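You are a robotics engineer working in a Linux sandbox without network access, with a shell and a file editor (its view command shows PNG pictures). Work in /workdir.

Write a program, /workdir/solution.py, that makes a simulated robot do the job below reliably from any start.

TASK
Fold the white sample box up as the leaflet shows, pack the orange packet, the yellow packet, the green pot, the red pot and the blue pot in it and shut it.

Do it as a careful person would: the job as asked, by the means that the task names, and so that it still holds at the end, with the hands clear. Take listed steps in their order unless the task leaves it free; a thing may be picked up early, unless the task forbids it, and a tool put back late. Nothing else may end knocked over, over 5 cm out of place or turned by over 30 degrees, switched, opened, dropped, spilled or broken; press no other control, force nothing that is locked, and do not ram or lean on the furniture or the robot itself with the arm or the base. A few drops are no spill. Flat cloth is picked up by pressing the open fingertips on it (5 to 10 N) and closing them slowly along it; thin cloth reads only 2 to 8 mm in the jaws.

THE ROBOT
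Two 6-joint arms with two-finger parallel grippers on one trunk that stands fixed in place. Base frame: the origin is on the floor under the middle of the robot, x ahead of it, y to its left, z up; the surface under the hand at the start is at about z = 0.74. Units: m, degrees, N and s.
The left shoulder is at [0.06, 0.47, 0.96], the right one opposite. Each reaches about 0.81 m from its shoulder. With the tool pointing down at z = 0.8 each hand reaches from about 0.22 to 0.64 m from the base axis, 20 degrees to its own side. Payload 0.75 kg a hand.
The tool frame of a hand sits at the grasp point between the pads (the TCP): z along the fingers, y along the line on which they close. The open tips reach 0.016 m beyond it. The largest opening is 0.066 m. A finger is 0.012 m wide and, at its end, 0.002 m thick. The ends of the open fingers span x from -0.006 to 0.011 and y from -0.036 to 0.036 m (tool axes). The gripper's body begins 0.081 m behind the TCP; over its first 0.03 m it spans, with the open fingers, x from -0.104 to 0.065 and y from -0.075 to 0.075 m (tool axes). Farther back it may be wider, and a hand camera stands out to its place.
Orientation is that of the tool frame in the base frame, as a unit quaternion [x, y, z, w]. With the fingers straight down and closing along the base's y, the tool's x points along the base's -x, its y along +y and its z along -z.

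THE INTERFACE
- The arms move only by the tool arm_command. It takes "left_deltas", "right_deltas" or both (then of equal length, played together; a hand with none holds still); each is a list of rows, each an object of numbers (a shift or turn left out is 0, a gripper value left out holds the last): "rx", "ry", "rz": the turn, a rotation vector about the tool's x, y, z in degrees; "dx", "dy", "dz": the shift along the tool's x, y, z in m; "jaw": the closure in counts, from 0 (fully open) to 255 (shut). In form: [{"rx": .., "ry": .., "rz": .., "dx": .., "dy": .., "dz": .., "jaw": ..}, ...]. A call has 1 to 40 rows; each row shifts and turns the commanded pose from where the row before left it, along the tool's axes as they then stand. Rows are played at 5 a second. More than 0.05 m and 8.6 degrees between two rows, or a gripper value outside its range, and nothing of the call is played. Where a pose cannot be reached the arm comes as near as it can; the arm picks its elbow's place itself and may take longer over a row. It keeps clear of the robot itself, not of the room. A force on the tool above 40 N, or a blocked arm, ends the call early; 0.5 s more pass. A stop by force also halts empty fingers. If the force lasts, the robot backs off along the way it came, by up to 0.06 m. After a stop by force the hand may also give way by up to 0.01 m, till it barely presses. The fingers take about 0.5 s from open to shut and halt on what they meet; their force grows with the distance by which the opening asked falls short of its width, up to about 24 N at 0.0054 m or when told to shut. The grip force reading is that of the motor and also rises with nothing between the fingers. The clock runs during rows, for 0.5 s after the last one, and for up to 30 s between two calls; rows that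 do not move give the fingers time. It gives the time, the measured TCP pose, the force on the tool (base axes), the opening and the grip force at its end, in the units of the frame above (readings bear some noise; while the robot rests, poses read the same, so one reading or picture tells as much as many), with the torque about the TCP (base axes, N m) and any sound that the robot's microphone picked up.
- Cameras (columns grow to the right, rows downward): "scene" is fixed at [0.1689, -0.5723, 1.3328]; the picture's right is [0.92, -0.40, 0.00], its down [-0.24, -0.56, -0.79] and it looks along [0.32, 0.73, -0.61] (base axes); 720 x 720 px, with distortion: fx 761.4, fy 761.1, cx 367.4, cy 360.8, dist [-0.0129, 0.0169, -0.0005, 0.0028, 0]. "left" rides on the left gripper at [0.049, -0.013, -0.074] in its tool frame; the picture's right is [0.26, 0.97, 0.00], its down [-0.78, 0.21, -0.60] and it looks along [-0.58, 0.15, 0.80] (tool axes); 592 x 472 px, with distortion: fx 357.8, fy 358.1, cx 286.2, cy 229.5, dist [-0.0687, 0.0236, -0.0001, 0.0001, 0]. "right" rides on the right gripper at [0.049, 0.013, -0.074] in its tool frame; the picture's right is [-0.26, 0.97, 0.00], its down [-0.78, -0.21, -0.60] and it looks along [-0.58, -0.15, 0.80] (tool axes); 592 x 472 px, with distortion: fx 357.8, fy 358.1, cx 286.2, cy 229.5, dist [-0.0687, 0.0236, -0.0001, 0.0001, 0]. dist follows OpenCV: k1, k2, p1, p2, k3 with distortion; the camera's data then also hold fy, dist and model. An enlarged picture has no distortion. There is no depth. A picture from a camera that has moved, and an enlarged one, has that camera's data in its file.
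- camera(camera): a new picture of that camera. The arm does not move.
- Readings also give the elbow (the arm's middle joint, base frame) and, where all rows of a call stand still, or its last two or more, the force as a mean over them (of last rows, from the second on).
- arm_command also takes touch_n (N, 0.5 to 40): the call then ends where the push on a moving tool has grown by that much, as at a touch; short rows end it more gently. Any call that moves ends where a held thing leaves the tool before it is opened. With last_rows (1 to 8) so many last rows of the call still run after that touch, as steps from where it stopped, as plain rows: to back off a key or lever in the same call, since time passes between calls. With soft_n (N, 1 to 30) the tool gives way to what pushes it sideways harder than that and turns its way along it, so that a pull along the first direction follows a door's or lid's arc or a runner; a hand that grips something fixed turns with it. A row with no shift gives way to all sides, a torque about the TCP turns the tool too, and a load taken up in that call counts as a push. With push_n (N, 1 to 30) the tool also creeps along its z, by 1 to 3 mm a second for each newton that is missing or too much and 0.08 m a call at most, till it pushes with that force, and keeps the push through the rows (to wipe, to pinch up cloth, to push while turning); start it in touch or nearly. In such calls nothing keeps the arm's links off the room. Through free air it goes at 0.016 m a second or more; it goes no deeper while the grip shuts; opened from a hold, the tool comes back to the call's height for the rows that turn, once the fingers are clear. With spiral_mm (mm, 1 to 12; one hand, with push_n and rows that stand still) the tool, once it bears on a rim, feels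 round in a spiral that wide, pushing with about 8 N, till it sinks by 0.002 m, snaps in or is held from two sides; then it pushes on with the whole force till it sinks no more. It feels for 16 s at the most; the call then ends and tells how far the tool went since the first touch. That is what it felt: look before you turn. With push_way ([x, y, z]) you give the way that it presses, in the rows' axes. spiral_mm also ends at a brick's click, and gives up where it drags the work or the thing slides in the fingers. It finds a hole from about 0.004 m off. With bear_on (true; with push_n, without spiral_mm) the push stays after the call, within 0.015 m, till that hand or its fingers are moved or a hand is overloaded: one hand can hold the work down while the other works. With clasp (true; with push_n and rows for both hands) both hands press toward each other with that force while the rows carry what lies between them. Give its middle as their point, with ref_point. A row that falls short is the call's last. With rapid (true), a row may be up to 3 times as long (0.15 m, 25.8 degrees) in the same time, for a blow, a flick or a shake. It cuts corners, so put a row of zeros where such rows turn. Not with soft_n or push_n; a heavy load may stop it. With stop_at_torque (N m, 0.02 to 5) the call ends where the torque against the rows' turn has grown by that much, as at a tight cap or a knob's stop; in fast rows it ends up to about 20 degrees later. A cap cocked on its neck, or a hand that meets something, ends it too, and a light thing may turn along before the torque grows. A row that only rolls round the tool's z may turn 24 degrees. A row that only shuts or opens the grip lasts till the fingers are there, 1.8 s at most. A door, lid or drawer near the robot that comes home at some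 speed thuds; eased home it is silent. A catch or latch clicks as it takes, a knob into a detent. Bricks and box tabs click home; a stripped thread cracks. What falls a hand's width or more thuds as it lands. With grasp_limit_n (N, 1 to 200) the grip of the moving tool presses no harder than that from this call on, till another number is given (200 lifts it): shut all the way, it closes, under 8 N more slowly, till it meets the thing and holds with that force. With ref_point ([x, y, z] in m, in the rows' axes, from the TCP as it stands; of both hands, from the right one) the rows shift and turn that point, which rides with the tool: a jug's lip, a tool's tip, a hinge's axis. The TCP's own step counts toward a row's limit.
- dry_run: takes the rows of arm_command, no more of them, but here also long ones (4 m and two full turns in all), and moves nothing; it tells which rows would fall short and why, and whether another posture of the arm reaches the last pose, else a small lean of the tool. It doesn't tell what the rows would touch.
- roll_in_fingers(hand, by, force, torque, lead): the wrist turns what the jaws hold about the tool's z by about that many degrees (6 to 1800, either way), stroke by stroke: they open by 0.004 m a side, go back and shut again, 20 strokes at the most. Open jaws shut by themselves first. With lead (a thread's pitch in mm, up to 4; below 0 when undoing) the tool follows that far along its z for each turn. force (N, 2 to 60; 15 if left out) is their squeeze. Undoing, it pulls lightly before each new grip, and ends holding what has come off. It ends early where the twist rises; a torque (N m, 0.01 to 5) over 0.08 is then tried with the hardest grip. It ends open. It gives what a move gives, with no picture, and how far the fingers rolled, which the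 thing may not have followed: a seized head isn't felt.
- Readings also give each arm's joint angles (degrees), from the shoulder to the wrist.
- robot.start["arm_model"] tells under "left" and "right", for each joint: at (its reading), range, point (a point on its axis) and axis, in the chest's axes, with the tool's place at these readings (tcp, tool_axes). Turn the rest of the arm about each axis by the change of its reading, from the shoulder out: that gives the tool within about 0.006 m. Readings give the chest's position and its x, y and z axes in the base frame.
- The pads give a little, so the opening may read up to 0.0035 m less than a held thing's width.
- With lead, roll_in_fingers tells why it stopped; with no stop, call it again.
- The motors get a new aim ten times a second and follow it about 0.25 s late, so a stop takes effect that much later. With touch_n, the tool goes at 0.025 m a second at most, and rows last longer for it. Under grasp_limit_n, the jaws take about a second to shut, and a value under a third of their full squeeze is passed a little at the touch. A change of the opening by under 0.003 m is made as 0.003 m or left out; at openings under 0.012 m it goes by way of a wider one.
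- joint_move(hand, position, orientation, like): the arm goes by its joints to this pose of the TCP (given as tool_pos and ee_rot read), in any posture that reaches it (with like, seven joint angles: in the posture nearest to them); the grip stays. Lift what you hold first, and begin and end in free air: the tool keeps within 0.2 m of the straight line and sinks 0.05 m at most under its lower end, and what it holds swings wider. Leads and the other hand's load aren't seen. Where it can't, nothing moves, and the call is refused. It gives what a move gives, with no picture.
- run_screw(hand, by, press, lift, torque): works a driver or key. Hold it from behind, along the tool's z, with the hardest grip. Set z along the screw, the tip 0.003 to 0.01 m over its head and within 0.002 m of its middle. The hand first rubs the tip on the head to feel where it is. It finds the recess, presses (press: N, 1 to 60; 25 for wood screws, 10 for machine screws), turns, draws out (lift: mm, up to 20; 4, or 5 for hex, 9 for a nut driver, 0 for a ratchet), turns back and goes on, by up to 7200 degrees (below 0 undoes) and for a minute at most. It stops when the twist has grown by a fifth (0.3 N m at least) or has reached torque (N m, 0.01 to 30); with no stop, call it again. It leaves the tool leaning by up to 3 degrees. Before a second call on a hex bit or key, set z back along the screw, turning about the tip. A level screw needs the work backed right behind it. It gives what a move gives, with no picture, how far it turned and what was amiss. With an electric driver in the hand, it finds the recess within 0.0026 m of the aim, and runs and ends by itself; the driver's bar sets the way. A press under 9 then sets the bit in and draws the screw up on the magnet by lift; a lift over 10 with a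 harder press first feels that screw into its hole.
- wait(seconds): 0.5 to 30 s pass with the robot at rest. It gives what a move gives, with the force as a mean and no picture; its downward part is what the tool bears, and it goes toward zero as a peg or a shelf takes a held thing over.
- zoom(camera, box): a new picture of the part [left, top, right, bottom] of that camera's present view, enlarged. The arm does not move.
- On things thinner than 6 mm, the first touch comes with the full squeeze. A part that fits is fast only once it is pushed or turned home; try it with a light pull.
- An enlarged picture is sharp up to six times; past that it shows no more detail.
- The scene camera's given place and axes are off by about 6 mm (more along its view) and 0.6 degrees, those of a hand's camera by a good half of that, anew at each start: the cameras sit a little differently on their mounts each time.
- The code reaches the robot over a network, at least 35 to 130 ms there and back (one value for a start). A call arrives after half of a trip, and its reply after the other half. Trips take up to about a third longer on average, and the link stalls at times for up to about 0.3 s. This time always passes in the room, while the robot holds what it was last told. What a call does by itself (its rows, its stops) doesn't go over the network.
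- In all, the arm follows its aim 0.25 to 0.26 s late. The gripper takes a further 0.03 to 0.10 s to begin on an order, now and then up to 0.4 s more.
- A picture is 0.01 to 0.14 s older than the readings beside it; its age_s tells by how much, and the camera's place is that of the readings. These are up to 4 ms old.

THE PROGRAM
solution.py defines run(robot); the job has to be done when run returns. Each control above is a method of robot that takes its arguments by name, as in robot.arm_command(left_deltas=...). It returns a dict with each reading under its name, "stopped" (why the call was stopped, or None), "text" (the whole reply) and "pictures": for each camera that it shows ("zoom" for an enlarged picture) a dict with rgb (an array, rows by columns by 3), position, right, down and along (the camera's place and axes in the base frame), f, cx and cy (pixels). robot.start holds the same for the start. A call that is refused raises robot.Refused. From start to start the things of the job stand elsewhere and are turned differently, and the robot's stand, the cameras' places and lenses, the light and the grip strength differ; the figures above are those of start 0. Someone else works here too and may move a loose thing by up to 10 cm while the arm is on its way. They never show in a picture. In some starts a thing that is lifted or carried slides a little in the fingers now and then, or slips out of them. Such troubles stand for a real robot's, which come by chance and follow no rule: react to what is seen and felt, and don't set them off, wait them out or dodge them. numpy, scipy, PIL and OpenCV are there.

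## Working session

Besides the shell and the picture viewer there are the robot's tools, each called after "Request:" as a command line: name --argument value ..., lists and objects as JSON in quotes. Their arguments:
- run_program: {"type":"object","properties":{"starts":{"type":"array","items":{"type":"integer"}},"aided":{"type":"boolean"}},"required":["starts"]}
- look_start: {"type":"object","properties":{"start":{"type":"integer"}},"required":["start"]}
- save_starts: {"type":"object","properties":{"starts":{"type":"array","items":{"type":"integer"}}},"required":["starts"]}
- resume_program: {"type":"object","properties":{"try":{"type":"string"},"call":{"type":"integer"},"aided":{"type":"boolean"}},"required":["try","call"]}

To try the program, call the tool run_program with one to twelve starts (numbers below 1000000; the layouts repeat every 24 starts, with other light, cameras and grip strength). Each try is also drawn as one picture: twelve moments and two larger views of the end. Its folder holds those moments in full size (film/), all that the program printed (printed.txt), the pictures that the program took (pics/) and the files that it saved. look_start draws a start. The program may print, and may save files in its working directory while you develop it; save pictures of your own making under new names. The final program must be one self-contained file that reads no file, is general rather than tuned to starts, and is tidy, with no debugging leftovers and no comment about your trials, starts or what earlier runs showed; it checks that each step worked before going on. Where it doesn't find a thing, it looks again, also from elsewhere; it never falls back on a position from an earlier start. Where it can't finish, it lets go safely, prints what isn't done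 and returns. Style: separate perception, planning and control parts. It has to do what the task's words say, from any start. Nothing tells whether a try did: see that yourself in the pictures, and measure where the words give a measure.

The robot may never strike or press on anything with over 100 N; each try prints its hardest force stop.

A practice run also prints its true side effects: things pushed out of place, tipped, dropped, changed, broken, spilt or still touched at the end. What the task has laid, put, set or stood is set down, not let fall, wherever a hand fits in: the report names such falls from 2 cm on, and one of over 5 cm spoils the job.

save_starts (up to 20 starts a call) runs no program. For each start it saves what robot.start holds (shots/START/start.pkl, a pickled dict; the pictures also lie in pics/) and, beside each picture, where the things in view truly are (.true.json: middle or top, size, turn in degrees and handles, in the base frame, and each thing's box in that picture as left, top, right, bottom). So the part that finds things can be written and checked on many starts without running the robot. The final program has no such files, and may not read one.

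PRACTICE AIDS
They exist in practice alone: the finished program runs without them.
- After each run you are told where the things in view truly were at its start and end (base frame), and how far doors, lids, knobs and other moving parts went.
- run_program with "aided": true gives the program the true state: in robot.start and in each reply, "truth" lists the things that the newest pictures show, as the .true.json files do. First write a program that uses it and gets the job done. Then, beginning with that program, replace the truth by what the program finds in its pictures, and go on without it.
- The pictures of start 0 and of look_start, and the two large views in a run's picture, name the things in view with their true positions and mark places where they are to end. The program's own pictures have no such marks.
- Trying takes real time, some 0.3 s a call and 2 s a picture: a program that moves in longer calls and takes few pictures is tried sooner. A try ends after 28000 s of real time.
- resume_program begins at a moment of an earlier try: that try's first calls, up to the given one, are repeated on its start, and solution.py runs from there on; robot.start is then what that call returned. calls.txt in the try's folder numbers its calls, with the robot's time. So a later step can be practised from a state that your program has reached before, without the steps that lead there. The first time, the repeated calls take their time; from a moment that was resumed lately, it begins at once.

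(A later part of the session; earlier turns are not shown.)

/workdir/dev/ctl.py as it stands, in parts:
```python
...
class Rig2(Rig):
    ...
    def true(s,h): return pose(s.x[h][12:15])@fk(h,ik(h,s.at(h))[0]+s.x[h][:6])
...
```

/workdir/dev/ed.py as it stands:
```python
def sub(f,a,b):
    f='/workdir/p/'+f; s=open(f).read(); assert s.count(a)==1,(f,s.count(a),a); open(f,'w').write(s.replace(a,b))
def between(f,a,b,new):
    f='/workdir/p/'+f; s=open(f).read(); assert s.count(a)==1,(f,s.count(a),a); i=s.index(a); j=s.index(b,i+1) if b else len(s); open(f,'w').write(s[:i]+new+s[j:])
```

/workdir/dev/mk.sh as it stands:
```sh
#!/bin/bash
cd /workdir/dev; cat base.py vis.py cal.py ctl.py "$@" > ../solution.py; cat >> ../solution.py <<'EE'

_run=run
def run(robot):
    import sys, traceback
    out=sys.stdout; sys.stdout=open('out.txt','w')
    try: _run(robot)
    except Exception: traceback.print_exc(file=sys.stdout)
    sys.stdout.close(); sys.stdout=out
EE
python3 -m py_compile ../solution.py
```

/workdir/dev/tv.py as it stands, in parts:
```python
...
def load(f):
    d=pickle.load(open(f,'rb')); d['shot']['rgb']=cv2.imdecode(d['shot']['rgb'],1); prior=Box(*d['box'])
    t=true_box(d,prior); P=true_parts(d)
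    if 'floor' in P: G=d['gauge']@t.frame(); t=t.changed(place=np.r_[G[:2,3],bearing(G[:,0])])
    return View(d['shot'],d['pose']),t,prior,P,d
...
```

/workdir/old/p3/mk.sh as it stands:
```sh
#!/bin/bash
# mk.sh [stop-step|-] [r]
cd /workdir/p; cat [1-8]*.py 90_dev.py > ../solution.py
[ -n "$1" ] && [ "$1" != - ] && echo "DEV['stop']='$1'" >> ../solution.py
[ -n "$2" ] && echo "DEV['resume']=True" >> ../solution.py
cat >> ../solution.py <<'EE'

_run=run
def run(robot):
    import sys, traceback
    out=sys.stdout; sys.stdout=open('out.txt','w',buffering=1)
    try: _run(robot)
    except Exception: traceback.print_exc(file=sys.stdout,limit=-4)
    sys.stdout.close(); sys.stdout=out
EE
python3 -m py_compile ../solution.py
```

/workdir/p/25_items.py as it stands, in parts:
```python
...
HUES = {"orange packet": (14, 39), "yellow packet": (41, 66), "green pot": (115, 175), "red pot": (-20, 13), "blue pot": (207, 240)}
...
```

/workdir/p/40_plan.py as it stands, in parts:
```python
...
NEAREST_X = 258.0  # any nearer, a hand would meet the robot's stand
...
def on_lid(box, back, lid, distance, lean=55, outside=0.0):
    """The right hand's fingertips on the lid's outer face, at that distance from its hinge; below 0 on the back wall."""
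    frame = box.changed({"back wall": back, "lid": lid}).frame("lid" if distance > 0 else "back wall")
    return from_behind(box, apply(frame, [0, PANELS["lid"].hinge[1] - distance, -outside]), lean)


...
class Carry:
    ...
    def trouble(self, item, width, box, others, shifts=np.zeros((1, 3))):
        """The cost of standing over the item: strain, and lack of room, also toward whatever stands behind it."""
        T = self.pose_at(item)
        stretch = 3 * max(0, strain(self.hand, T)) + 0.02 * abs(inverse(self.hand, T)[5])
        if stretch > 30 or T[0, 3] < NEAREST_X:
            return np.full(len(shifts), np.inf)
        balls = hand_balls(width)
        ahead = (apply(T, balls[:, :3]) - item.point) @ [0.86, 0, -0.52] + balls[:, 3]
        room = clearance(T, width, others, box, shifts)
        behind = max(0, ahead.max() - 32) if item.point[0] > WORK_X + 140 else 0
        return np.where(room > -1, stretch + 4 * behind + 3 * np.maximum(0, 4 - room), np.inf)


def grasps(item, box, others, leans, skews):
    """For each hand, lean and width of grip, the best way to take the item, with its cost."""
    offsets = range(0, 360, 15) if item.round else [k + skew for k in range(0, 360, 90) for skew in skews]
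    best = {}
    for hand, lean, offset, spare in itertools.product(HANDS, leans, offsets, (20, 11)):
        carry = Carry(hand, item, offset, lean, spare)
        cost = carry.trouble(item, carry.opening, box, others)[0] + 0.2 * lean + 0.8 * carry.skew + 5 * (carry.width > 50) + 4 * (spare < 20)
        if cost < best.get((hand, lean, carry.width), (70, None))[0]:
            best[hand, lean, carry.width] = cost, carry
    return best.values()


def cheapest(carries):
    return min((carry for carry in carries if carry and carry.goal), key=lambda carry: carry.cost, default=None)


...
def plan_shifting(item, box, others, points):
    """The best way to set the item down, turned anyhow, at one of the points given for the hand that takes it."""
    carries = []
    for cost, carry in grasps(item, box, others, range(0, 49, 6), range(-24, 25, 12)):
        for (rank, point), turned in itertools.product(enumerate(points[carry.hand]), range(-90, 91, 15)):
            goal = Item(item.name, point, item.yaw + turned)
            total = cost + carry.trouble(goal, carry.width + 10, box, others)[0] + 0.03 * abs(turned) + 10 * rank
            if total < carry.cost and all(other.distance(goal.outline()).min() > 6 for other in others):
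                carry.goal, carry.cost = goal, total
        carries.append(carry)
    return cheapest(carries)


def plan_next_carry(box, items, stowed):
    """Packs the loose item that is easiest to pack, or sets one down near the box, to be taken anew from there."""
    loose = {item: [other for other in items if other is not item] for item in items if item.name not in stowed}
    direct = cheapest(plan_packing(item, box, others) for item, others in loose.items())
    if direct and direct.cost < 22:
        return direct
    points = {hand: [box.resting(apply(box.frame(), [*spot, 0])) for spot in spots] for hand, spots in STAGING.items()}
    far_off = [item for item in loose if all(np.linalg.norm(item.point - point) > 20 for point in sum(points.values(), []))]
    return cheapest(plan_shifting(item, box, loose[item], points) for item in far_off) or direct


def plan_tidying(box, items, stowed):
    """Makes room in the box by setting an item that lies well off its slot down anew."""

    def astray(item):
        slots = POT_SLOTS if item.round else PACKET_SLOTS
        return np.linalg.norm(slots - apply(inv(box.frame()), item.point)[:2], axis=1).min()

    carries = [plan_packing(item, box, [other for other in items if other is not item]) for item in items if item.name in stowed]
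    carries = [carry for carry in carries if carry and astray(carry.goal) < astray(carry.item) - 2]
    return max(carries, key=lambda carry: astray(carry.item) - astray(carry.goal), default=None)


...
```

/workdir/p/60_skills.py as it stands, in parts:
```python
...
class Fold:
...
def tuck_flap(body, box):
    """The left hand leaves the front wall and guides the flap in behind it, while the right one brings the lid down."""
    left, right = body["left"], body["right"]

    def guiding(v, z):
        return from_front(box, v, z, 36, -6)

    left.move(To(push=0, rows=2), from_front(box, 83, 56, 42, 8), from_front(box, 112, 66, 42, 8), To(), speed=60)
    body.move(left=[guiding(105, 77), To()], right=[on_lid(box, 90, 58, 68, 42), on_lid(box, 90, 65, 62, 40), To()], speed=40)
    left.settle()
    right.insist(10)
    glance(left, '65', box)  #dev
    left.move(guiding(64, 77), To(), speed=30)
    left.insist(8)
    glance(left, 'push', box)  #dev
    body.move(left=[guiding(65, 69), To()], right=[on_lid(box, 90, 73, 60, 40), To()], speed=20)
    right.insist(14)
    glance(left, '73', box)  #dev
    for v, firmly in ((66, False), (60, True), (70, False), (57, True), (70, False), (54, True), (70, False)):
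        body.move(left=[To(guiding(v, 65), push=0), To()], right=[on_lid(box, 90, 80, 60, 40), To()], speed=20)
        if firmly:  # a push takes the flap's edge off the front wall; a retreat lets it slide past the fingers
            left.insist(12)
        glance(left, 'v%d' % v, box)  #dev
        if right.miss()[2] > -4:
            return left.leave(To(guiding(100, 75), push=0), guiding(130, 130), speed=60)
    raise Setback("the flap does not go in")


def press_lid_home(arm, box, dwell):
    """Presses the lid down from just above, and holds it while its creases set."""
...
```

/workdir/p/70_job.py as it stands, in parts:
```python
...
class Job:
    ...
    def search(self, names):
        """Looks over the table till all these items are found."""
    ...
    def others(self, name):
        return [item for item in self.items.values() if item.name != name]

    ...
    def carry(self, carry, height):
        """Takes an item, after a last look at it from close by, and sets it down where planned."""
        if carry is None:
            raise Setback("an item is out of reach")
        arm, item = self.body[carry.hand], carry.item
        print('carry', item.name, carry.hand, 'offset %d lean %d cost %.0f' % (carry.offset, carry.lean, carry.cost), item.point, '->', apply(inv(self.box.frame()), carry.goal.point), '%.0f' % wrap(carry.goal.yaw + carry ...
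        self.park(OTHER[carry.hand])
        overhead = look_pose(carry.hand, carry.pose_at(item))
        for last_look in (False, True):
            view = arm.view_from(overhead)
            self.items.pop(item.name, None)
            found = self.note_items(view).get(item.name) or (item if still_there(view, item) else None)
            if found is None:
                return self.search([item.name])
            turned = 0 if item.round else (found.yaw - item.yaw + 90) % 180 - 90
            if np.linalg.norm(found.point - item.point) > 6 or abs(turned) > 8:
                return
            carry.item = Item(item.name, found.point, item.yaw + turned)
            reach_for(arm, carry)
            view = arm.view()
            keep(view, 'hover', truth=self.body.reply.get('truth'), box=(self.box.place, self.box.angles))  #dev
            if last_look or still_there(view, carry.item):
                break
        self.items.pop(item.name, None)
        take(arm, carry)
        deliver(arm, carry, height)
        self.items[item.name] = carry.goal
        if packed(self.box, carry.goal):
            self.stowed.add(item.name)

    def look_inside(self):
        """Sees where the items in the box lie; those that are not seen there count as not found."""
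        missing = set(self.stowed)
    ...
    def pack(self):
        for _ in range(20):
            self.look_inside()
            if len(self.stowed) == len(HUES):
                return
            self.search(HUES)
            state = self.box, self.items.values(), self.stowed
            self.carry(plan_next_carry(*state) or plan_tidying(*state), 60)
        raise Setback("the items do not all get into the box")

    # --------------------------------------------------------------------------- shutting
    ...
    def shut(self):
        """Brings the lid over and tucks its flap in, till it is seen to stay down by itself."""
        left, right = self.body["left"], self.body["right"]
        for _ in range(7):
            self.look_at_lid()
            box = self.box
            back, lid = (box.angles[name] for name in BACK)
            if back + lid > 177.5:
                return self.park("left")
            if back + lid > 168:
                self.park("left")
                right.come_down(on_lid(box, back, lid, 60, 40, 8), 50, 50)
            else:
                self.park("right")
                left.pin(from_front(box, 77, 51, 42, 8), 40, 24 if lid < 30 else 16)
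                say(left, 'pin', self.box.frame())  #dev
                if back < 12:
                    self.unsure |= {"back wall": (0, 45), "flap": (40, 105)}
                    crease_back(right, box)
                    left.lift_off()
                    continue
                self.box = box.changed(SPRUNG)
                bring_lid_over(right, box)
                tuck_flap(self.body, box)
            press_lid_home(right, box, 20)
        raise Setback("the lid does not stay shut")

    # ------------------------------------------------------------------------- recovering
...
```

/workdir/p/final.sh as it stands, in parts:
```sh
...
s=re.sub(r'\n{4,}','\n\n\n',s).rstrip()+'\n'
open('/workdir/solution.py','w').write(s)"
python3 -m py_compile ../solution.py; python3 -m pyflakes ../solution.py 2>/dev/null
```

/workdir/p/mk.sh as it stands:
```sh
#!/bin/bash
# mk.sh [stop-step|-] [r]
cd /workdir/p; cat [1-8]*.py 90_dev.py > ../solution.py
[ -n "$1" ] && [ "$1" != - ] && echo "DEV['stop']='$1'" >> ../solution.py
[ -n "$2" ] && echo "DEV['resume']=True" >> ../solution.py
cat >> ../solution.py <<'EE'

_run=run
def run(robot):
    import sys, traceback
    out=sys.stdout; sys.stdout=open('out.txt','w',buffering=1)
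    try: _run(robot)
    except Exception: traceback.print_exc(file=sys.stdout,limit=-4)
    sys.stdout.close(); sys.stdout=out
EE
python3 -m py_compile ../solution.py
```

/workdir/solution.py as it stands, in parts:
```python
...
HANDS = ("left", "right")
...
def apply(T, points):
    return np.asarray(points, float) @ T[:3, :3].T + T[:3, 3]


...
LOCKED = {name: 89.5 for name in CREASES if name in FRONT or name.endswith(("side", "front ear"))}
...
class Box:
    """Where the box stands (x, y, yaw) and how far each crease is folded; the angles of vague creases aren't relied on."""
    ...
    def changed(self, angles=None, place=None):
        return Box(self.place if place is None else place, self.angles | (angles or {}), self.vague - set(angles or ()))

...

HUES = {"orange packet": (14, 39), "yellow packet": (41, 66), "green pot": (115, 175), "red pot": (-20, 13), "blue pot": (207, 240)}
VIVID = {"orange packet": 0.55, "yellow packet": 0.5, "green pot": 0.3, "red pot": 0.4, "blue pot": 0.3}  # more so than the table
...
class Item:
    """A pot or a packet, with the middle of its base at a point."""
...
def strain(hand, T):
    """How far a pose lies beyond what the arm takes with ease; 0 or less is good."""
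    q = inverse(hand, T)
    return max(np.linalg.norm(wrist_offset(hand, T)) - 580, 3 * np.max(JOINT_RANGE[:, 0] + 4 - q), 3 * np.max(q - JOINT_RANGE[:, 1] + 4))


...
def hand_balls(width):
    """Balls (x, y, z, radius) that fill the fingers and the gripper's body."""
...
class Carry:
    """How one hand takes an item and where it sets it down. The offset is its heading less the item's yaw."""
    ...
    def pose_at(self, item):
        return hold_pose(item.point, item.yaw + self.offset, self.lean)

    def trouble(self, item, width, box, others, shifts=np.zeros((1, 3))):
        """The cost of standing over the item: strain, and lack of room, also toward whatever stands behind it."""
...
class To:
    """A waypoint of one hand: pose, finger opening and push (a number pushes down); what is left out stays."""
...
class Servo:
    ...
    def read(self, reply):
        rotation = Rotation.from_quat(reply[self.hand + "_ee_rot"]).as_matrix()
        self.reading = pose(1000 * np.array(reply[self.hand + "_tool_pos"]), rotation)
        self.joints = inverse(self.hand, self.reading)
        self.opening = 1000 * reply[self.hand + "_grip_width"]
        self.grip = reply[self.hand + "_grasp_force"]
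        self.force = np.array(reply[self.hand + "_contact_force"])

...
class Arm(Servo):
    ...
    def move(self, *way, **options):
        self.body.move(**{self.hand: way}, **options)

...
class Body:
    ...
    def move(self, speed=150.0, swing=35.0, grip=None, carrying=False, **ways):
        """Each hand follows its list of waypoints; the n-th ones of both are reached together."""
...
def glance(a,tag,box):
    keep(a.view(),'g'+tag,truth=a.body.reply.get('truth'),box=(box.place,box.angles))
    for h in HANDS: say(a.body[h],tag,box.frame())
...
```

View /workdir/runs/094_start59/s080_items.jpg

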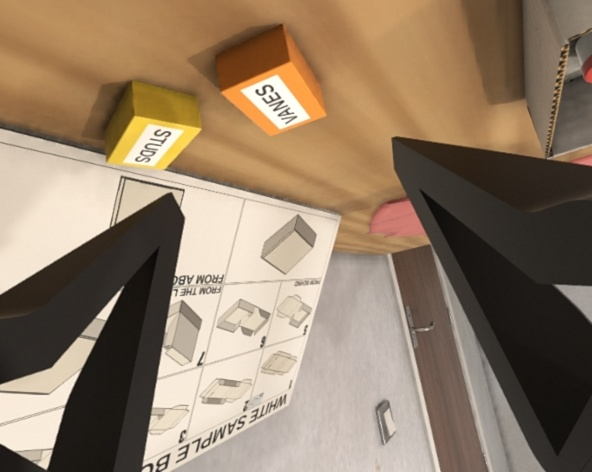

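```bash
cd /workdir; cat > dev/reach.py <<'E'
import sys
exec(open('/workdir/solution.py').read())
box=Box((349,88,0)).changed(LOCKED)
it=Item('yellow packet',(643,-24,740),0)
for hand in HANDS:
  for lean in (36,42,48,54,60):
    for off in (0,12,24,-12,-24):
        c=Carry(hand,it,off,lean,20); T=c.pose_at(it); s=strain(hand,T)
        b=hand_balls(c.opening); P=apply(T,b[:,:3])
        if s<30: print(hand,lean,off,'strain %.0f'%s,'ahead %.0f'%((P-it.point)@[0.86,0,-0.52]+b[:,3]).max(),'low %.1f'%((P[:,2]-b[:,3]).min()-740),'body low %.1f'%((P[:12,2]-b[:12,3]).min()-740),'trouble',c.trouble(it,c.opening,box,[]))
E
python3 dev/reach.py; python3 - <<'E'
import json,glob
for s in range(24):
    for f in glob.glob('/workdir/shots/%d/pics/000_scene.true.json'%s):
        T=json.load(open(f)); T=T if isinstance(T,list) else T.get('things',T)
        for t in T:
            if 'leaflet' in t['name']: print(s,t['name'],t.get('centre'),t.get('size'),t.get('yaw'),t.get('tilt'))
E
```

```text
right 48 24 strain 21 ahead 14 low 5.6 body low 20.8 trouble [inf]
right 54 24 strain 14 ahead 13 low 6.1 body low 10.3 trouble [inf]
right 60 12 strain 27 ahead 7 low -0.4 body low -0.4 trouble [inf]
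right 60 24 strain 13 ahead 13 low -0.4 body low -0.4 trouble [inf]
```

```bash
cd /workdir; cat dev/tk.sh; for r in 094_start69 094_start66 094_start61; do echo $r; grep -E "^  \. (73|v[0-9]+|home|off) " runs/$r/out.txt | grep " r tip" | cut -c1-150; done; echo; grep -h -E "^  \. v[0-9]+ +r tip" runs/09[1-4]*/out.txt | sed -E 's/.*\. (v[0-9]+).*tip \[([^]]*)\] miss \[([^]]*)\] F \[([^]]*)\].*/\1 | \2 | \3 | \4/' | awk -F'|' '{split($2,a," ");split($3,m," ");split($4,f," "); print $1,a[3],m[3],f[3]}' | sort -k2 -n | tr '\n' ';'
```

```text
#!/bin/bash
sed -n '/ajar/,$p' /workdir/runs/$1/out.txt | python3 -c "
import sys,re
for l in sys.stdin:
    if l.startswith('  . '):
        head=l[:l.index(' w',40)]; print(re.sub(r' +',' ',head),' '.join(re.findall(r'\b(?:BW|LID|FL)=\d+|@\S+',l)))
    else: print(l[:120].rstrip())
"
094_start69
  . 73       r tip [ -0.9 -27.   63.6] miss [ 1. -1.  2.] F [-1. -2.  2.] w50.3 g0 WT=92 LID=88 FL=90 FW=89 IW=87 BW=87 ENF=90 EFF=90 ENB=89 @351,6,1,
  . v66      r tip [  2.7 -21.3  62.4] miss [-3. -5. -4.] F [-3. -2.  2.] w50.3 g0 WT=92 LID=89 FL=90 FW=89 IW=87 BW=87 ENF=90 EFF=90 EFB=89 @351,6,1,
  . v60      r tip [  3.1 -20.7  62.8] miss [-3. -6. -5.] F [-2. -1.  2.] w50.3 g0 WT=92 LID=89 FL=90 IW=87 FW=89 BW=87 EFF=90 ENF=90 WF=90 @351,5,1,0
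  . v70      r tip [  3.2 -20.5  62.9] miss [-3. -6. -5.] F [-2. -1.  1.] w50.3 g0 WT=92 LID=89 FL=90 FW=89 IW=87 BW=87 ENF=90 EFF=90 WF=90 @351,5,1,0
  . v57      r tip [  3.5 -20.2  62.6] miss [-3. -6. -4.] F [-1. -1.  2.] w50.3 g0 WT=92 LID=90 FL=89 IW=87 FW=89 BW=87 EFF=90 ENF=90 WF=90 @351,4,1,0
  . v70      r tip [  3.6 -20.1  62.7] miss [-3. -6. -4.] F [-1. -2.  0.] w50.3 g0 WT=92 LID=90 FL=89 FW=89 IW=87 BW=87 ENF=90 EFF=90 WF=90 @351,4,1,0
  . v54      r tip [  3.6 -19.8  62.5] miss [-3. -7. -4.] F [-1. -2.  2.] w50.3 g0 WT=92 LID=90 FL=89 IW=87 FW=89 BW=87 ENF=90 EFF=90 WF=90 @351,4,1,0
  . v70      r tip [  3.6 -19.7  62.5] miss [-3. -7. -4.] F [-0. -1.  1.] w50.3 g0 WT=92 LID=91 FL=88 FW=89 IW=87 BW=87 ENF=90 EFF=90 WF=90 @350,4,1,0
094_start66
  . 73       r tip [  3.  -29.2  62.2] miss [-3.  1.  3.] F [ 0. -3.  7.] w50.2 g0 FL=108 WT=93 LID=84 FW=89 IW=86 BW=86 ENF=90 EFF=90 ENB=89 @351,60,
  . v66      r tip [ -0.6 -29.6  51.9] miss [1. 3. 6.] F [-1. -2.  6.] w50.2 g0 WT=93 LID=94 FW=89 IW=86 FL=85 BW=88 ENF=90 ENB=90 EFF=90 @350,58,1,0
  . home     r tip [ -0.5 -27.7  51.5] miss [ 0.  2. -4.] F [ 0. -1. 25.] w50.2 g0 LID=93 BW=89 ENB=91 EFB=90 WN=91 SN=90 WF=94 WT=93 FL=87 @350,58,1,
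  . off      r tip [ -0.1 -26.2 114.5] miss [0. 1. 3.] F [-0. -0. -3.] w50.2 g0 LID=94 WT=93 BW=88 FW=89 ENB=89 IW=86 EFB=89 FL=86 WN=91 @350,58,1,0
094_start61
  . 73       r tip [  0.8 -29.2  64.7] miss [-1.  1.  0.] F [-1. -4.  4.] w50.2 g0  tab[-7.6  0.2]FL=92 LID=83 WT=86 IW=93 FW=89 BW=86 EFF=90 ENF=90 E
  . v66      r tip [  0.4 -24.7  58. ] miss [-0. -2.  0.] F [ 0. -2.  3.] w50.2 g0  tab[-7.6  0.2]WT=86 LID=89 FL=90 FW=89 IW=93 BW=87 EFF=90 ENF=90 E
  . home     r tip [  0.  -25.6  51. ] miss [-0.  0. -3.] F [ 2.  5. 23.] w50.4 g1 LID=95 BW=88 EFB=90 ENB=90 WF=93 FL=85 WT=86 WN=92 IW=93 @346,87,1,
  . off      r tip [ -0.5 -26.5 113.1] miss [0. 1. 5.] F [ 2.  1. -2.] w50.4 g0  tab[-7.6  0.2]LID=95 WT=86 BW=88 FW=89 EFB=89 IW=93 ENB=89 WF=93 FL=8

v66  50.8 7. 13.;v66  51. 7. 9.;v66  51.1 7. 11.;v66  51.5 7. 8.;v66  51.5 7. 9.;v66  51.8 6. 6.;v66  51.9 6. 14.;v66  51.9 6. 6.;v66  52.1 6. 13.;v66  52.2 6. 13.;v66  52.2 6. 4.;v66  52.4 6. 10.;v66  52.4 6. 18.;v66  52.4 6. 9.;v66  52.7 5. 16.;v66  52.9 5. 13.;v60  54.9 3. 11.;v66  56.2 2. 2.;v66  56.2 2. 2.;v66  58. 0. 3.;v66  61.5 -3. 5.;v66  61.9 -4. 11.;v70  61.9 -4. 11.;v57  62.4 -4. 21.;v66  62.4 -4. 2.;v54  62.5 -4. 2.;v70  62.5 -4. 1.;v57  62.6 -4. 2.;v70  62.7 -4. 0.;v60  62.8 -5. 2.;v70  62.9 -5. 1.;v70  63.2 -5. 12.;v66  64.6 -6. 18.;v60  64.8 -7. 23.;v66  71.4 -13. 27.;
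```

```bash
cd /workdir/p; python3 - <<'E'
exec(open('/workdir/dev/ed.py').read())
sub('60_skills.py','''    glance(left, '73', box)  #dev
    for v, firmly in ((66, False), (60, True), (70, False), (57, True), (70, False), (54, True), (70, False)):
        body.move(left=[To(guiding(v, 65), push=0), To()], right=[on_lid(box, 90, 80, 60, 40), To()], speed=20)
''','''    glance(left, '73', box)  #dev
    lowering = To(on_lid(box, 90, 80, 60, 40), push=np.r_[right.push[:2], min(right.push[2], -4)])
    for v, firmly in ((66, False), (60, True), (70, False), (57, True), (70, False), (54, True), (70, False)):
        body.move(left=[To(guiding(v, 65), push=0), To()], right=[lowering, To()], speed=20)
''')
sub('70_job.py','''        left, right = self.body["left"], self.body["right"]
        for _ in range(7):
''','''        left, right, pressed = self.body["left"], self.body["right"], False
        for _ in range(7):
''')
sub('70_job.py','''            if back + lid > 177.5:
''','''            if pressed and back + lid > 177.5:
''')
sub('70_job.py','''            press_lid_home(right, box, 20)
''','''            press_lid_home(right, box, 20)
            pressed = True
''')
sub('40_plan.py','''        if stretch > 30 or T[0, 3] < NEAREST_X:''','''        if stretch > 48 or T[0, 3] < NEAREST_X:''')
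sub('40_plan.py','''best.get((hand, lean, carry.width), (70, None))[0]''','''best.get((hand, lean, carry.width), (100, None))[0]''')
sub('40_plan.py','''grasps(item, box, others, range(0, 49, 6), range(-24, 25, 12))''','''grasps(item, box, others, range(0, 55, 6), range(-36, 37, 12))''')
sub('40_plan.py','''    far_off = [item for item in loose if all(np.linalg.norm(item.point - point) > 20 for point in sum(points.values(), []))]
    return cheapest(plan_shifting(item, box, loose[item], points) for item in far_off) or direct
''','''    far_off = [item for item in loose if all(np.linalg.norm(item.point - point) > 20 for point in sum(points.values(), []))]
    carry = cheapest(plan_shifting(item, box, loose[item], points) for item in far_off) or direct
    return carry or (plan_tidying(box, items, stowed) if len(far_off) < len(loose) else None)
''')
sub('40_plan.py','''astray(carry.goal) < astray(carry.item) - 2]''','''astray(carry.goal) < astray(carry.item) - 2.5]''')
sub('70_job.py','''            state = self.box, self.items.values(), self.stowed
            self.carry(plan_next_carry(*state) or plan_tidying(*state), 60)
''','''            self.carry(plan_next_carry(self.box, self.items.values(), self.stowed), 60)
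''')
E
./mk.sh - r; cd /workdir; cat > dev/reach.py <<'E'
import sys,time
exec(open('/workdir/solution.py').read())
box=Box((349,88,0)).changed(LOCKED)
for name,yaw in (('yellow packet',0),('yellow packet',45),('yellow packet',90),('red pot',0)):
  print(name,yaw)
  for x in (620,640,660,680):
    row=[]
    for y in (-90,-60,-30,0,30,60,90):
        it=Item(name,(x,y,740),yaw); t=time.time()
        c=plan_next_carry(box,[it],set())
        row.append('%s l%2d s%2d c%3.0f'%(c.hand[0],c.lean,c.skew,c.cost) if c else '      ---     ')
    print(x,' | '.join(row),'%.1fs'%(time.time()-t))
E
python3 dev/reach.py
```

```text
yellow packet 0
620 r l42 s 0 c 12 | r l42 s12 c 23 | r l54 s24 c 35 | r l54 s36 c 66 | l l54 s24 c 37 | l l42 s12 c 23 | l l42 s 0 c 13 0.4s
640 r l42 s12 c 22 | r l48 s24 c 33 | r l54 s36 c 58 |       ---      | l l54 s36 c 59 | l l48 s24 c 34 | l l42 s12 c 22 0.4s
660 r l54 s12 c 30 | r l54 s24 c 54 |       ---      |       ---      |       ---      | l l54 s24 c 55 | l l54 s12 c 32 0.4s
680 r l54 s24 c 51 |       ---      |       ---      |       ---      |       ---      |       ---      | l l54 s24 c 52 0.3s
yellow packet 45
620 r l30 s 0 c  8 | r l36 s 0 c 10 | r l48 s 0 c 14 | r l54 s 0 c 39 | l l48 s 0 c 19 | l l36 s 0 c 16 | l l30 s 0 c 14 0.4s
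640 r l36 s 0 c 11 | r l48 s 0 c 14 | r l54 s 0 c 34 |       ---      | l l54 s 0 c 40 | l l48 s 0 c 20 | l l36 s 0 c 16 0.3s
660 r l48 s 0 c 14 | r l54 s 0 c 36 |       ---      |       ---      |       ---      | l l54 s 0 c 41 | l l48 s 0 c 20 0.3s
680 r l54 s12 c 37 |       ---      |       ---      |       ---      |       ---      |       ---      | l l54 s12 c 43 0.2s
yellow packet 90
620 r l42 s 0 c 17 | r l42 s12 c 28 | r l54 s24 c 40 | r l54 s36 c 71 | l l54 s24 c 42 | l l42 s12 c 28 | l l42 s 0 c 18 0.5s
640 r l42 s12 c 27 | r l48 s24 c 38 | r l54 s36 c 63 |       ---      | l l54 s36 c 64 | l l48 s24 c 39 | l l42 s12 c 27 0.3s
660 r l54 s12 c 35 | r l54 s24 c 59 |       ---      |       ---      |       ---      | l l54 s24 c 60 | l l54 s12 c 37 0.3s
680 r l54 s24 c 56 |       ---      |       ---      |       ---      |       ---      |       ---      | l l54 s24 c 57 0.3s
red pot 0
620 r l30 s 0 c  8 | r l36 s 0 c 10 | r l48 s 0 c 14 | r l54 s 0 c 39 | l l48 s 0 c 14 | l l36 s 0 c 11 | l l30 s 0 c  9 0.7s
640 r l36 s 0 c 10 | r l48 s 0 c 13 | r l54 s 0 c 33 |       ---      | l l54 s 0 c 35 | l l48 s 0 c 14 | l l36 s 0 c 11 0.3s
660 r l48 s 0 c 13 | r l54 s 0 c 28 |       ---      |       ---      |       ---      | l l54 s 0 c 29 | l l48 s 0 c 14 0.3s
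680 r l54 s 0 c 27 |       ---      |       ---      |       ---      |       ---      |       ---      | l l54 s 0 c 29 0.3s
```

Request:
resume_program --try "094_start59" --call 699 --aided true

```text
start 59: the program ran to its end; ended at 3003 s after 814 calls; force stops 0; side effects: none; picture: runs/095_start59/film.png
truly, at the start (base frame, m): white sample box middle [0.409, 0.186, 0.741], turned 147.0 degrees; white sample box inside top [0.408, 0.184, 0.743], turned 147.0 degrees; green pot middle [0.633, 0.3, 0.75], turned -56.0 degrees; red pot middle [0.65, 0.208, 0.75], turned -102.0 degrees; blue pot middle [0.621, 0.125, 0.75], turned 23.0 degrees; white sample box front wall middle [0.466, 0.275, 0.741], turned to -0.0 degrees (shut 90.0, open 0.0); white sample box wall top middle [0.481, 0.298, 0.741], turned to -0.0 degrees (shut 90.0, open 0.0); white sample box inner wall middle [0.496, 0.32, 0.741], turned to -0.0 degrees (shut 90.0, open 0.0); white sample box right front ear middle [0.362, 0.344, 0.741], turned to -0.0 degrees (shut 90.0, open 0.0); ink pad middle [0.36, -0.898, 0.828], turned -180.0 degrees; rubber stamp middle [0.24, -0.868, 0.859], turned -175.0 degrees; white sample box right side middle [0.303, 0.254, 0.741], turned to 0.0 degrees (shut 90.0, open 0.0); white sample box left front ear middle [0.573, 0.208, 0.741], turned to -0.0 degrees (shut 90.0, open 0.0); white sample box left side middle [0.515, 0.118, 0.741], turned to 0.0 degrees (shut 90.0, open 0.0); upright grey clip middle [0.475, -0.418, 0.753], turned -90.0 degrees; white sample box back wall middle [0.352, 0.097, 0.741], turned to -0.0 degrees (shut 90.0, open 0.0)
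truly, at the end (base frame, m): white sample box middle [0.355, 0.094, 0.741], turned -180.0 degrees; orange packet middle [0.387, 0.052, 0.753], turned 0.0 degrees; white sample box inside top [0.355, 0.092, 0.743], turned -180.0 degrees; yellow packet middle [0.354, -0.102, 0.753], turned -53.0 degrees; green pot middle [0.3, 0.115, 0.753], turned -36.0 degrees; red pot middle [0.409, 0.117, 0.753], turned -77.0 degrees; blue pot middle [0.351, 0.117, 0.753], turned 52.0 degrees; upright grey clip middle [0.475, -0.382, 0.753], turned -90.0 degrees; upright grey clip middle [0.475, -0.346, 0.753], turned -90.0 degrees; upright grey clip middle [0.475, -0.418, 0.753], turned -90.0 degrees; upright grey clip middle [0.475, -0.31, 0.753], turned -90.0 degrees; white sample box wall top middle [0.355, 0.173, 0.79], turned to 80.5 degrees (shut 90.0, open 0.0); white sample box lid flap middle [0.357, -0.196, 0.76], turned to 68.7 degrees (shut 90.0, open 0.0); white sample box front wall middle [0.355, 0.176, 0.766], turned to 89.5 degrees (shut 90.0, open 0.0); white sample box inner wall middle [0.355, 0.169, 0.767], turned to 98.6 degrees (shut 90.0, open 0.0); white sample box right lid wing middle [0.26, -0.116, 0.76], turned to 92.5 degrees (shut 90.0, open 0.0)
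truly, parts that move: white sample box front wall turns from 90 (shut) to 0 (open) degrees: -0 at the start, -0.1 to 90.5 on the way, 89.5 at the end; white sample box wall top turns from 90 (shut) to 0 (open) degrees: -0 at the start, -0 to 102 on the way, 80.5 at the end; white sample box inner wall turns from 90 (shut) to 0 (open) degrees: -0 at the start, -1.1 to 108.7 on the way, 98.6 at the end; white sample box right front ear turns from 90 (shut) to 0 (open) degrees: -0 at the start, -6.3 to 122.1 on the way, 89.6 at the end; white sample box right side turns from 90 (shut) to 0 (open) degrees: 0 at the start, 0 to 137.6 on the way, 88.7 at the end; white sample box left front ear turns from 90 (shut) to 0 (open) degrees: -0 at the start, -6 to 123.8 on the way, 89.6 at the end; white sample box left side turns from 90 (shut) to 0 (open) degrees: 0 at the start, 0 to 137.4 on the way, 88.7 at the end; white sample box back wall turns from 90 (shut) to 0 (open) degrees: -0 at the start, -1.4 to 1 on the way, 0 at the end
```

```bash
cd /workdir/runs; grep -E "resume|carry|SETBACK|DONE|take|set  |Stopped|Error|TEXT" 095_start59/out.txt | cut -c1-170; tail -5 095_start59/out.txt | cut -c1-200
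```

```text
resume /workdir/runs/094_start59/m699.draw_near.pkl 0.5
carry orange packet right offset -12 lean 42 cost 23 [568.72   0.81 740.  ] -> [   0. -200.    3.] 126
  . take 36  r tip [3.9 0.5 5.7] miss [ 1. -1.  3.] F [ 0. -2.  1.] w37.7 g6 EFB=88 SF=89 WF=92 EFF=90 IW=99 WT=80 @354,90,1,0
  . set      r tip [ 5.6 -1.3  5.4] miss [-1.  0. -1.] F [-0.  4.  5.] w37.0 g7 FL=69 WF=92 WN=92 EFB=88 ENB=90 SF=89 SN=89 @354,90,1,0
carry orange packet left offset 180 lean 24 cost 7 [ 348.53 -113.27  743.  ] -> [ 34. -35.   3.] 0
  . take 36  l tip [0.3 3.9 5.4] miss [-2. -4.  2.] F [ 2. -1.  6.] w35.1 g7 FL=69 WN=92 WF=92 ENB=90 EFB=88 SN=89 SF=89 @355,94,1,0
  . set      l tip [-3.3  2.   7.6] miss [ 1. -2. -4.] F [ 1. -3.  2.] w35.1 g7  tab[-7.5  0.8]EFB=88 SF=89 ENB=90 IW=99 EFF=90 WT=80 FW=90 SN=89 @355,94,2,0
carry yellow packet right offset 12 lean 54 cost 61 [641.97 -22.69 740.  ] -> [  -0. -200.    3.] -47
  . take 36  r tip [ 8.6  1.  11.3] miss [-2.  0. -2.] F [1. 1. 0.] w37.1 g5 WF=92 EFB=88 SF=89 EFF=90 @355,94,1,0
  . set      r tip [ 5.3  0.9 10.3] miss [ 1.  0. -1.] F [ 3. -4.  2.] w36.8 g5 WN=92 FL=69 WF=92 ENB=90 EFB=88 SN=89 SF=89 @355,94,1,0
carry yellow packet right offset 0 lean 6 cost 9 [ 348.6  -107.42  743.  ] -> [-34. -35.   3.] 0
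carry yellow packet right offset 0 lean 6 cost 9 [ 348.68 -106.9   743.  ] -> [-34. -35.   3.] 0
carry yellow packet right offset 0 lean 6 cost 9 [ 348.59 -106.33  743.  ] -> [-34. -35.   3.] 0
carry yellow packet right offset 0 lean 6 cost 9 [ 348.48 -106.97  743.  ] -> [-34. -35.   3.] 0
carry yellow packet right offset 0 lean 6 cost 9 [ 348.42 -106.62  743.  ] -> [-34. -35.   3.] 0
carry yellow packet right offset 0 lean 6 cost 9 [ 348.47 -106.71  743.  ] -> [-34. -35.   3.] 0
carry yellow packet right offset 0 lean 6 cost 9 [ 348.27 -107.11  743.  ] -> [-34. -35.   3.] 0
carry yellow packet right offset 0 lean 6 cost 9 [ 348.39 -106.48  743.  ] -> [-34. -35.   3.] 0
carry yellow packet right offset 0 lean 6 cost 9 [ 348.6  -106.56  743.  ] -> [-34. -35.   3.] 0
carry yellow packet right offset 0 lean 6 cost 9 [ 348.6  -106.69  743.  ] -> [-34. -35.   3.] 0
carry yellow packet right offset 0 lean 6 cost 9 [ 348.55 -106.87  743.  ] -> [-34. -35.   3.] 0
carry yellow packet right offset 0 lean 6 cost 9 [ 348.39 -106.99  743.  ] -> [-34. -35.   3.] 0
carry yellow packet right offset 0 lean 6 cost 9 [ 348.63 -106.66  743.  ] -> [-34. -35.   3.] 0
carry yellow packet right offset 0 lean 6 cost 9 [ 348.67 -106.81  743.  ] -> [-34. -35.   3.] 0
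carry yellow packet right offset 0 lean 6 cost 9 [ 348.47 -106.84  743.  ] -> [-34. -35.   3.] 0
carry yellow packet right offset 0 lean 6 cost 9 [ 348.7  -106.72  743.  ] -> [-34. -35.   3.] 0
carry yellow packet right offset 0 lean 6 cost 9 [ 348.75 -106.55  743.  ] -> [-34. -35.   3.] 0
SETBACK 1172 the items do not all get into the box
carry yellow packet right offset 0 lean 6 cost 9 [ 348.67 -106.59  743.  ] -> [-34. -35.   3.] 0
carry yellow packet right offset 0 lean 6 cost 9 [ 348.46 -106.6   743.  ] -> [-34. -35.   3.] 0
carry yellow packet right offset 0 lean 6 cost 9 [ 348.57 -106.77  743.  ] -> [-34. -35.   3.] 0
carry yellow packet right offset 0 lean 6 cost 9 [ 348.58 -106.71  743.  ] -> [-34. -35.   3.] 0
carry yellow packet right offset 0 lean 6 cost 9 [ 348.51 -106.91  743.  ] -> [-34. -35.   3.] 0
carry yellow packet right offset 0 lean 6 cost 9 [ 348.33 -107.03  743.  ] -> [-34. -35.   3.] 0
carry yellow packet right offset 0 lean 6 cost 9 [ 348.52 -106.61  743.  ] -> [-34. -35.   3.] 0
carry yellow packet right offset 0 lean 6 cost 9 [ 348.61 -106.96  743.  ] -> [-34. -35.   3.] 0
carry yellow packet right offset 0 lean 6 cost 9 [ 348.72 -106.85  743.  ] -> [-34. -35.   3.] 0
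carry yellow packet right offset 0 lean 6 cost 9 [ 348.73 -106.62  743.  ] -> [-34. -35.   3.] 0
carry yellow packet right offset 0 lean 6 cost 9 [ 348.38 -106.82  743.  ] -> [-34. -35.   3.] 0
carry yellow packet right offset 0 lean 6 cost 9 [ 348.56 -106.54  743.  ] -> [-34. -35.   3.] 0
carry yellow packet right offset 0 lean 6 cost 9 [ 348.28 -106.93  743.  ] -> [-34. -35.   3.] 0
carry yellow packet right offset 0 lean 6 cost 9 [ 348.49 -106.96  743.  ] -> [-34. -35.   3.] 0
    if job.body.calls>1500: raise RuntimeError('too long')
RuntimeError: too long
    ~~~~~~~~^^^^^^
  File "solution.py", line 2060, in dev_mark
    if job.body.calls>1500: raise RuntimeError('too long')
                            ^^^^^^^^^^^^^^^^^^^^^^^^^^^^^^
RuntimeError: too long
```

```bash
cd /workdir/runs; grep -A3 -m2 "carry yellow packet right offset 0 lean 6" 095_start59/out.txt | cut -c1-200; cd /workdir/p; python3 - <<'E'
exec(open('/workdir/dev/ed.py').read())
sub('70_job.py','''        """Takes an item, after a last look at it from close by, and sets it down where planned."""''',
'''        """Takes an item, after a last look from close by, and sets it down where planned. Tells whether the plan held."""''')
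sub('70_job.py','''            if found is None:
                return self.search([item.name])
            turned = 0 if item.round else (found.yaw - item.yaw + 90) % 180 - 90
            if np.linalg.norm(found.point - item.point) > 6 or abs(turned) > 8:
                return
            carry.item = Item(item.name, found.point, item.yaw + turned)
''','''            if found is None:
                self.search([item.name])
                return False
            turned = 0 if item.round else (found.yaw - item.yaw + 90) % 180 - 90
            shifted = np.linalg.norm(found.point - item.point)
            carry.item = Item(item.name, found.point, item.yaw + turned)
            if shifted > 6 or abs(turned) > 8:
                if shifted > 15 or abs(turned) > 12 or carry.trouble(carry.item, carry.opening, self.box, self.others(item.name))[0] > 10:
                    return False
''')
sub('70_job.py','''            self.stowed.add(item.name)

''','''            self.stowed.add(item.name)
        return True

''')
sub('70_job.py','''        for _ in range(20):
            self.look_inside()
            if len(self.stowed) == len(HUES):
                return
            self.search(HUES)
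            self.carry(plan_next_carry(self.box, self.items.values(), self.stowed), 60)
''','''        self.look_inside()
        for _ in range(24):
            if len(self.stowed) == len(HUES):
                return
            self.search(HUES)
            if self.carry(plan_next_carry(self.box, self.items.values(), self.stowed), 60):
                self.look_inside()
''')
E
./mk.sh - r; sed -n '/def carry(self/,/def draw_near/p' 70_job.py | grep -v '#dev'
```

```text
carry yellow packet right offset 0 lean 6 cost 9 [ 348.6  -107.42  743.  ] -> [-34. -35.   3.] 0
  items 017 b [346. 120.] err [-0.5  3.9]
   still 1.0 0.38
  items 018 
--
carry yellow packet right offset 0 lean 6 cost 9 [ 348.68 -106.9   743.  ] -> [-34. -35.   3.] 0
  items 027 b [345. 119.] err [-0.9  3.4]
   still 1.0 0.38
  items 028 
    def carry(self, carry, height):
        """Takes an item, after a last look from close by, and sets it down where planned. Tells whether the plan held."""
        if carry is None:
            raise Setback("an item is out of reach")
        arm, item = self.body[carry.hand], carry.item
        self.park(OTHER[carry.hand])
        overhead = look_pose(carry.hand, carry.pose_at(item))
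        for last_look in (False, True):
            view = arm.view_from(overhead)
            self.items.pop(item.name, None)
            found = self.note_items(view).get(item.name) or (item if still_there(view, item) else None)
            if found is None:
                self.search([item.name])
                return False
            turned = 0 if item.round else (found.yaw - item.yaw + 90) % 180 - 90
            shifted = np.linalg.norm(found.point - item.point)
            carry.item = Item(item.name, found.point, item.yaw + turned)
            if shifted > 6 or abs(turned) > 8:
                if shifted > 15 or abs(turned) > 12 or carry.trouble(carry.item, carry.opening, self.box, self.others(item.name))[0] > 10:
                    return False
            reach_for(arm, carry)
            view = arm.view()
            if last_look or still_there(view, carry.item):
                break
        self.items.pop(item.name, None)
        take(arm, carry)
        deliver(arm, carry, height)
        self.items[item.name] = carry.goal
        if packed(self.box, carry.goal):
            self.stowed.add(item.name)
        return True

    def look_inside(self):
        """Sees where the items in the box lie; those that are not seen there count as not found."""
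        missing = set(self.stowed)
        self.park("right")
        for eye in ((0, 70, 0), (-70, 20, 0), (50, 60, 0)):
            missing -= set(self.note_items(self.look("left", eye, (0, 0, 0))))
            if not missing:
                break
        self.items = {name: item for name, item in self.items.items() if name not in missing}
        self.stowed = {name for name in self.stowed - missing if packed(self.box, self.items[name], -2)}

    def draw_near(self):
```

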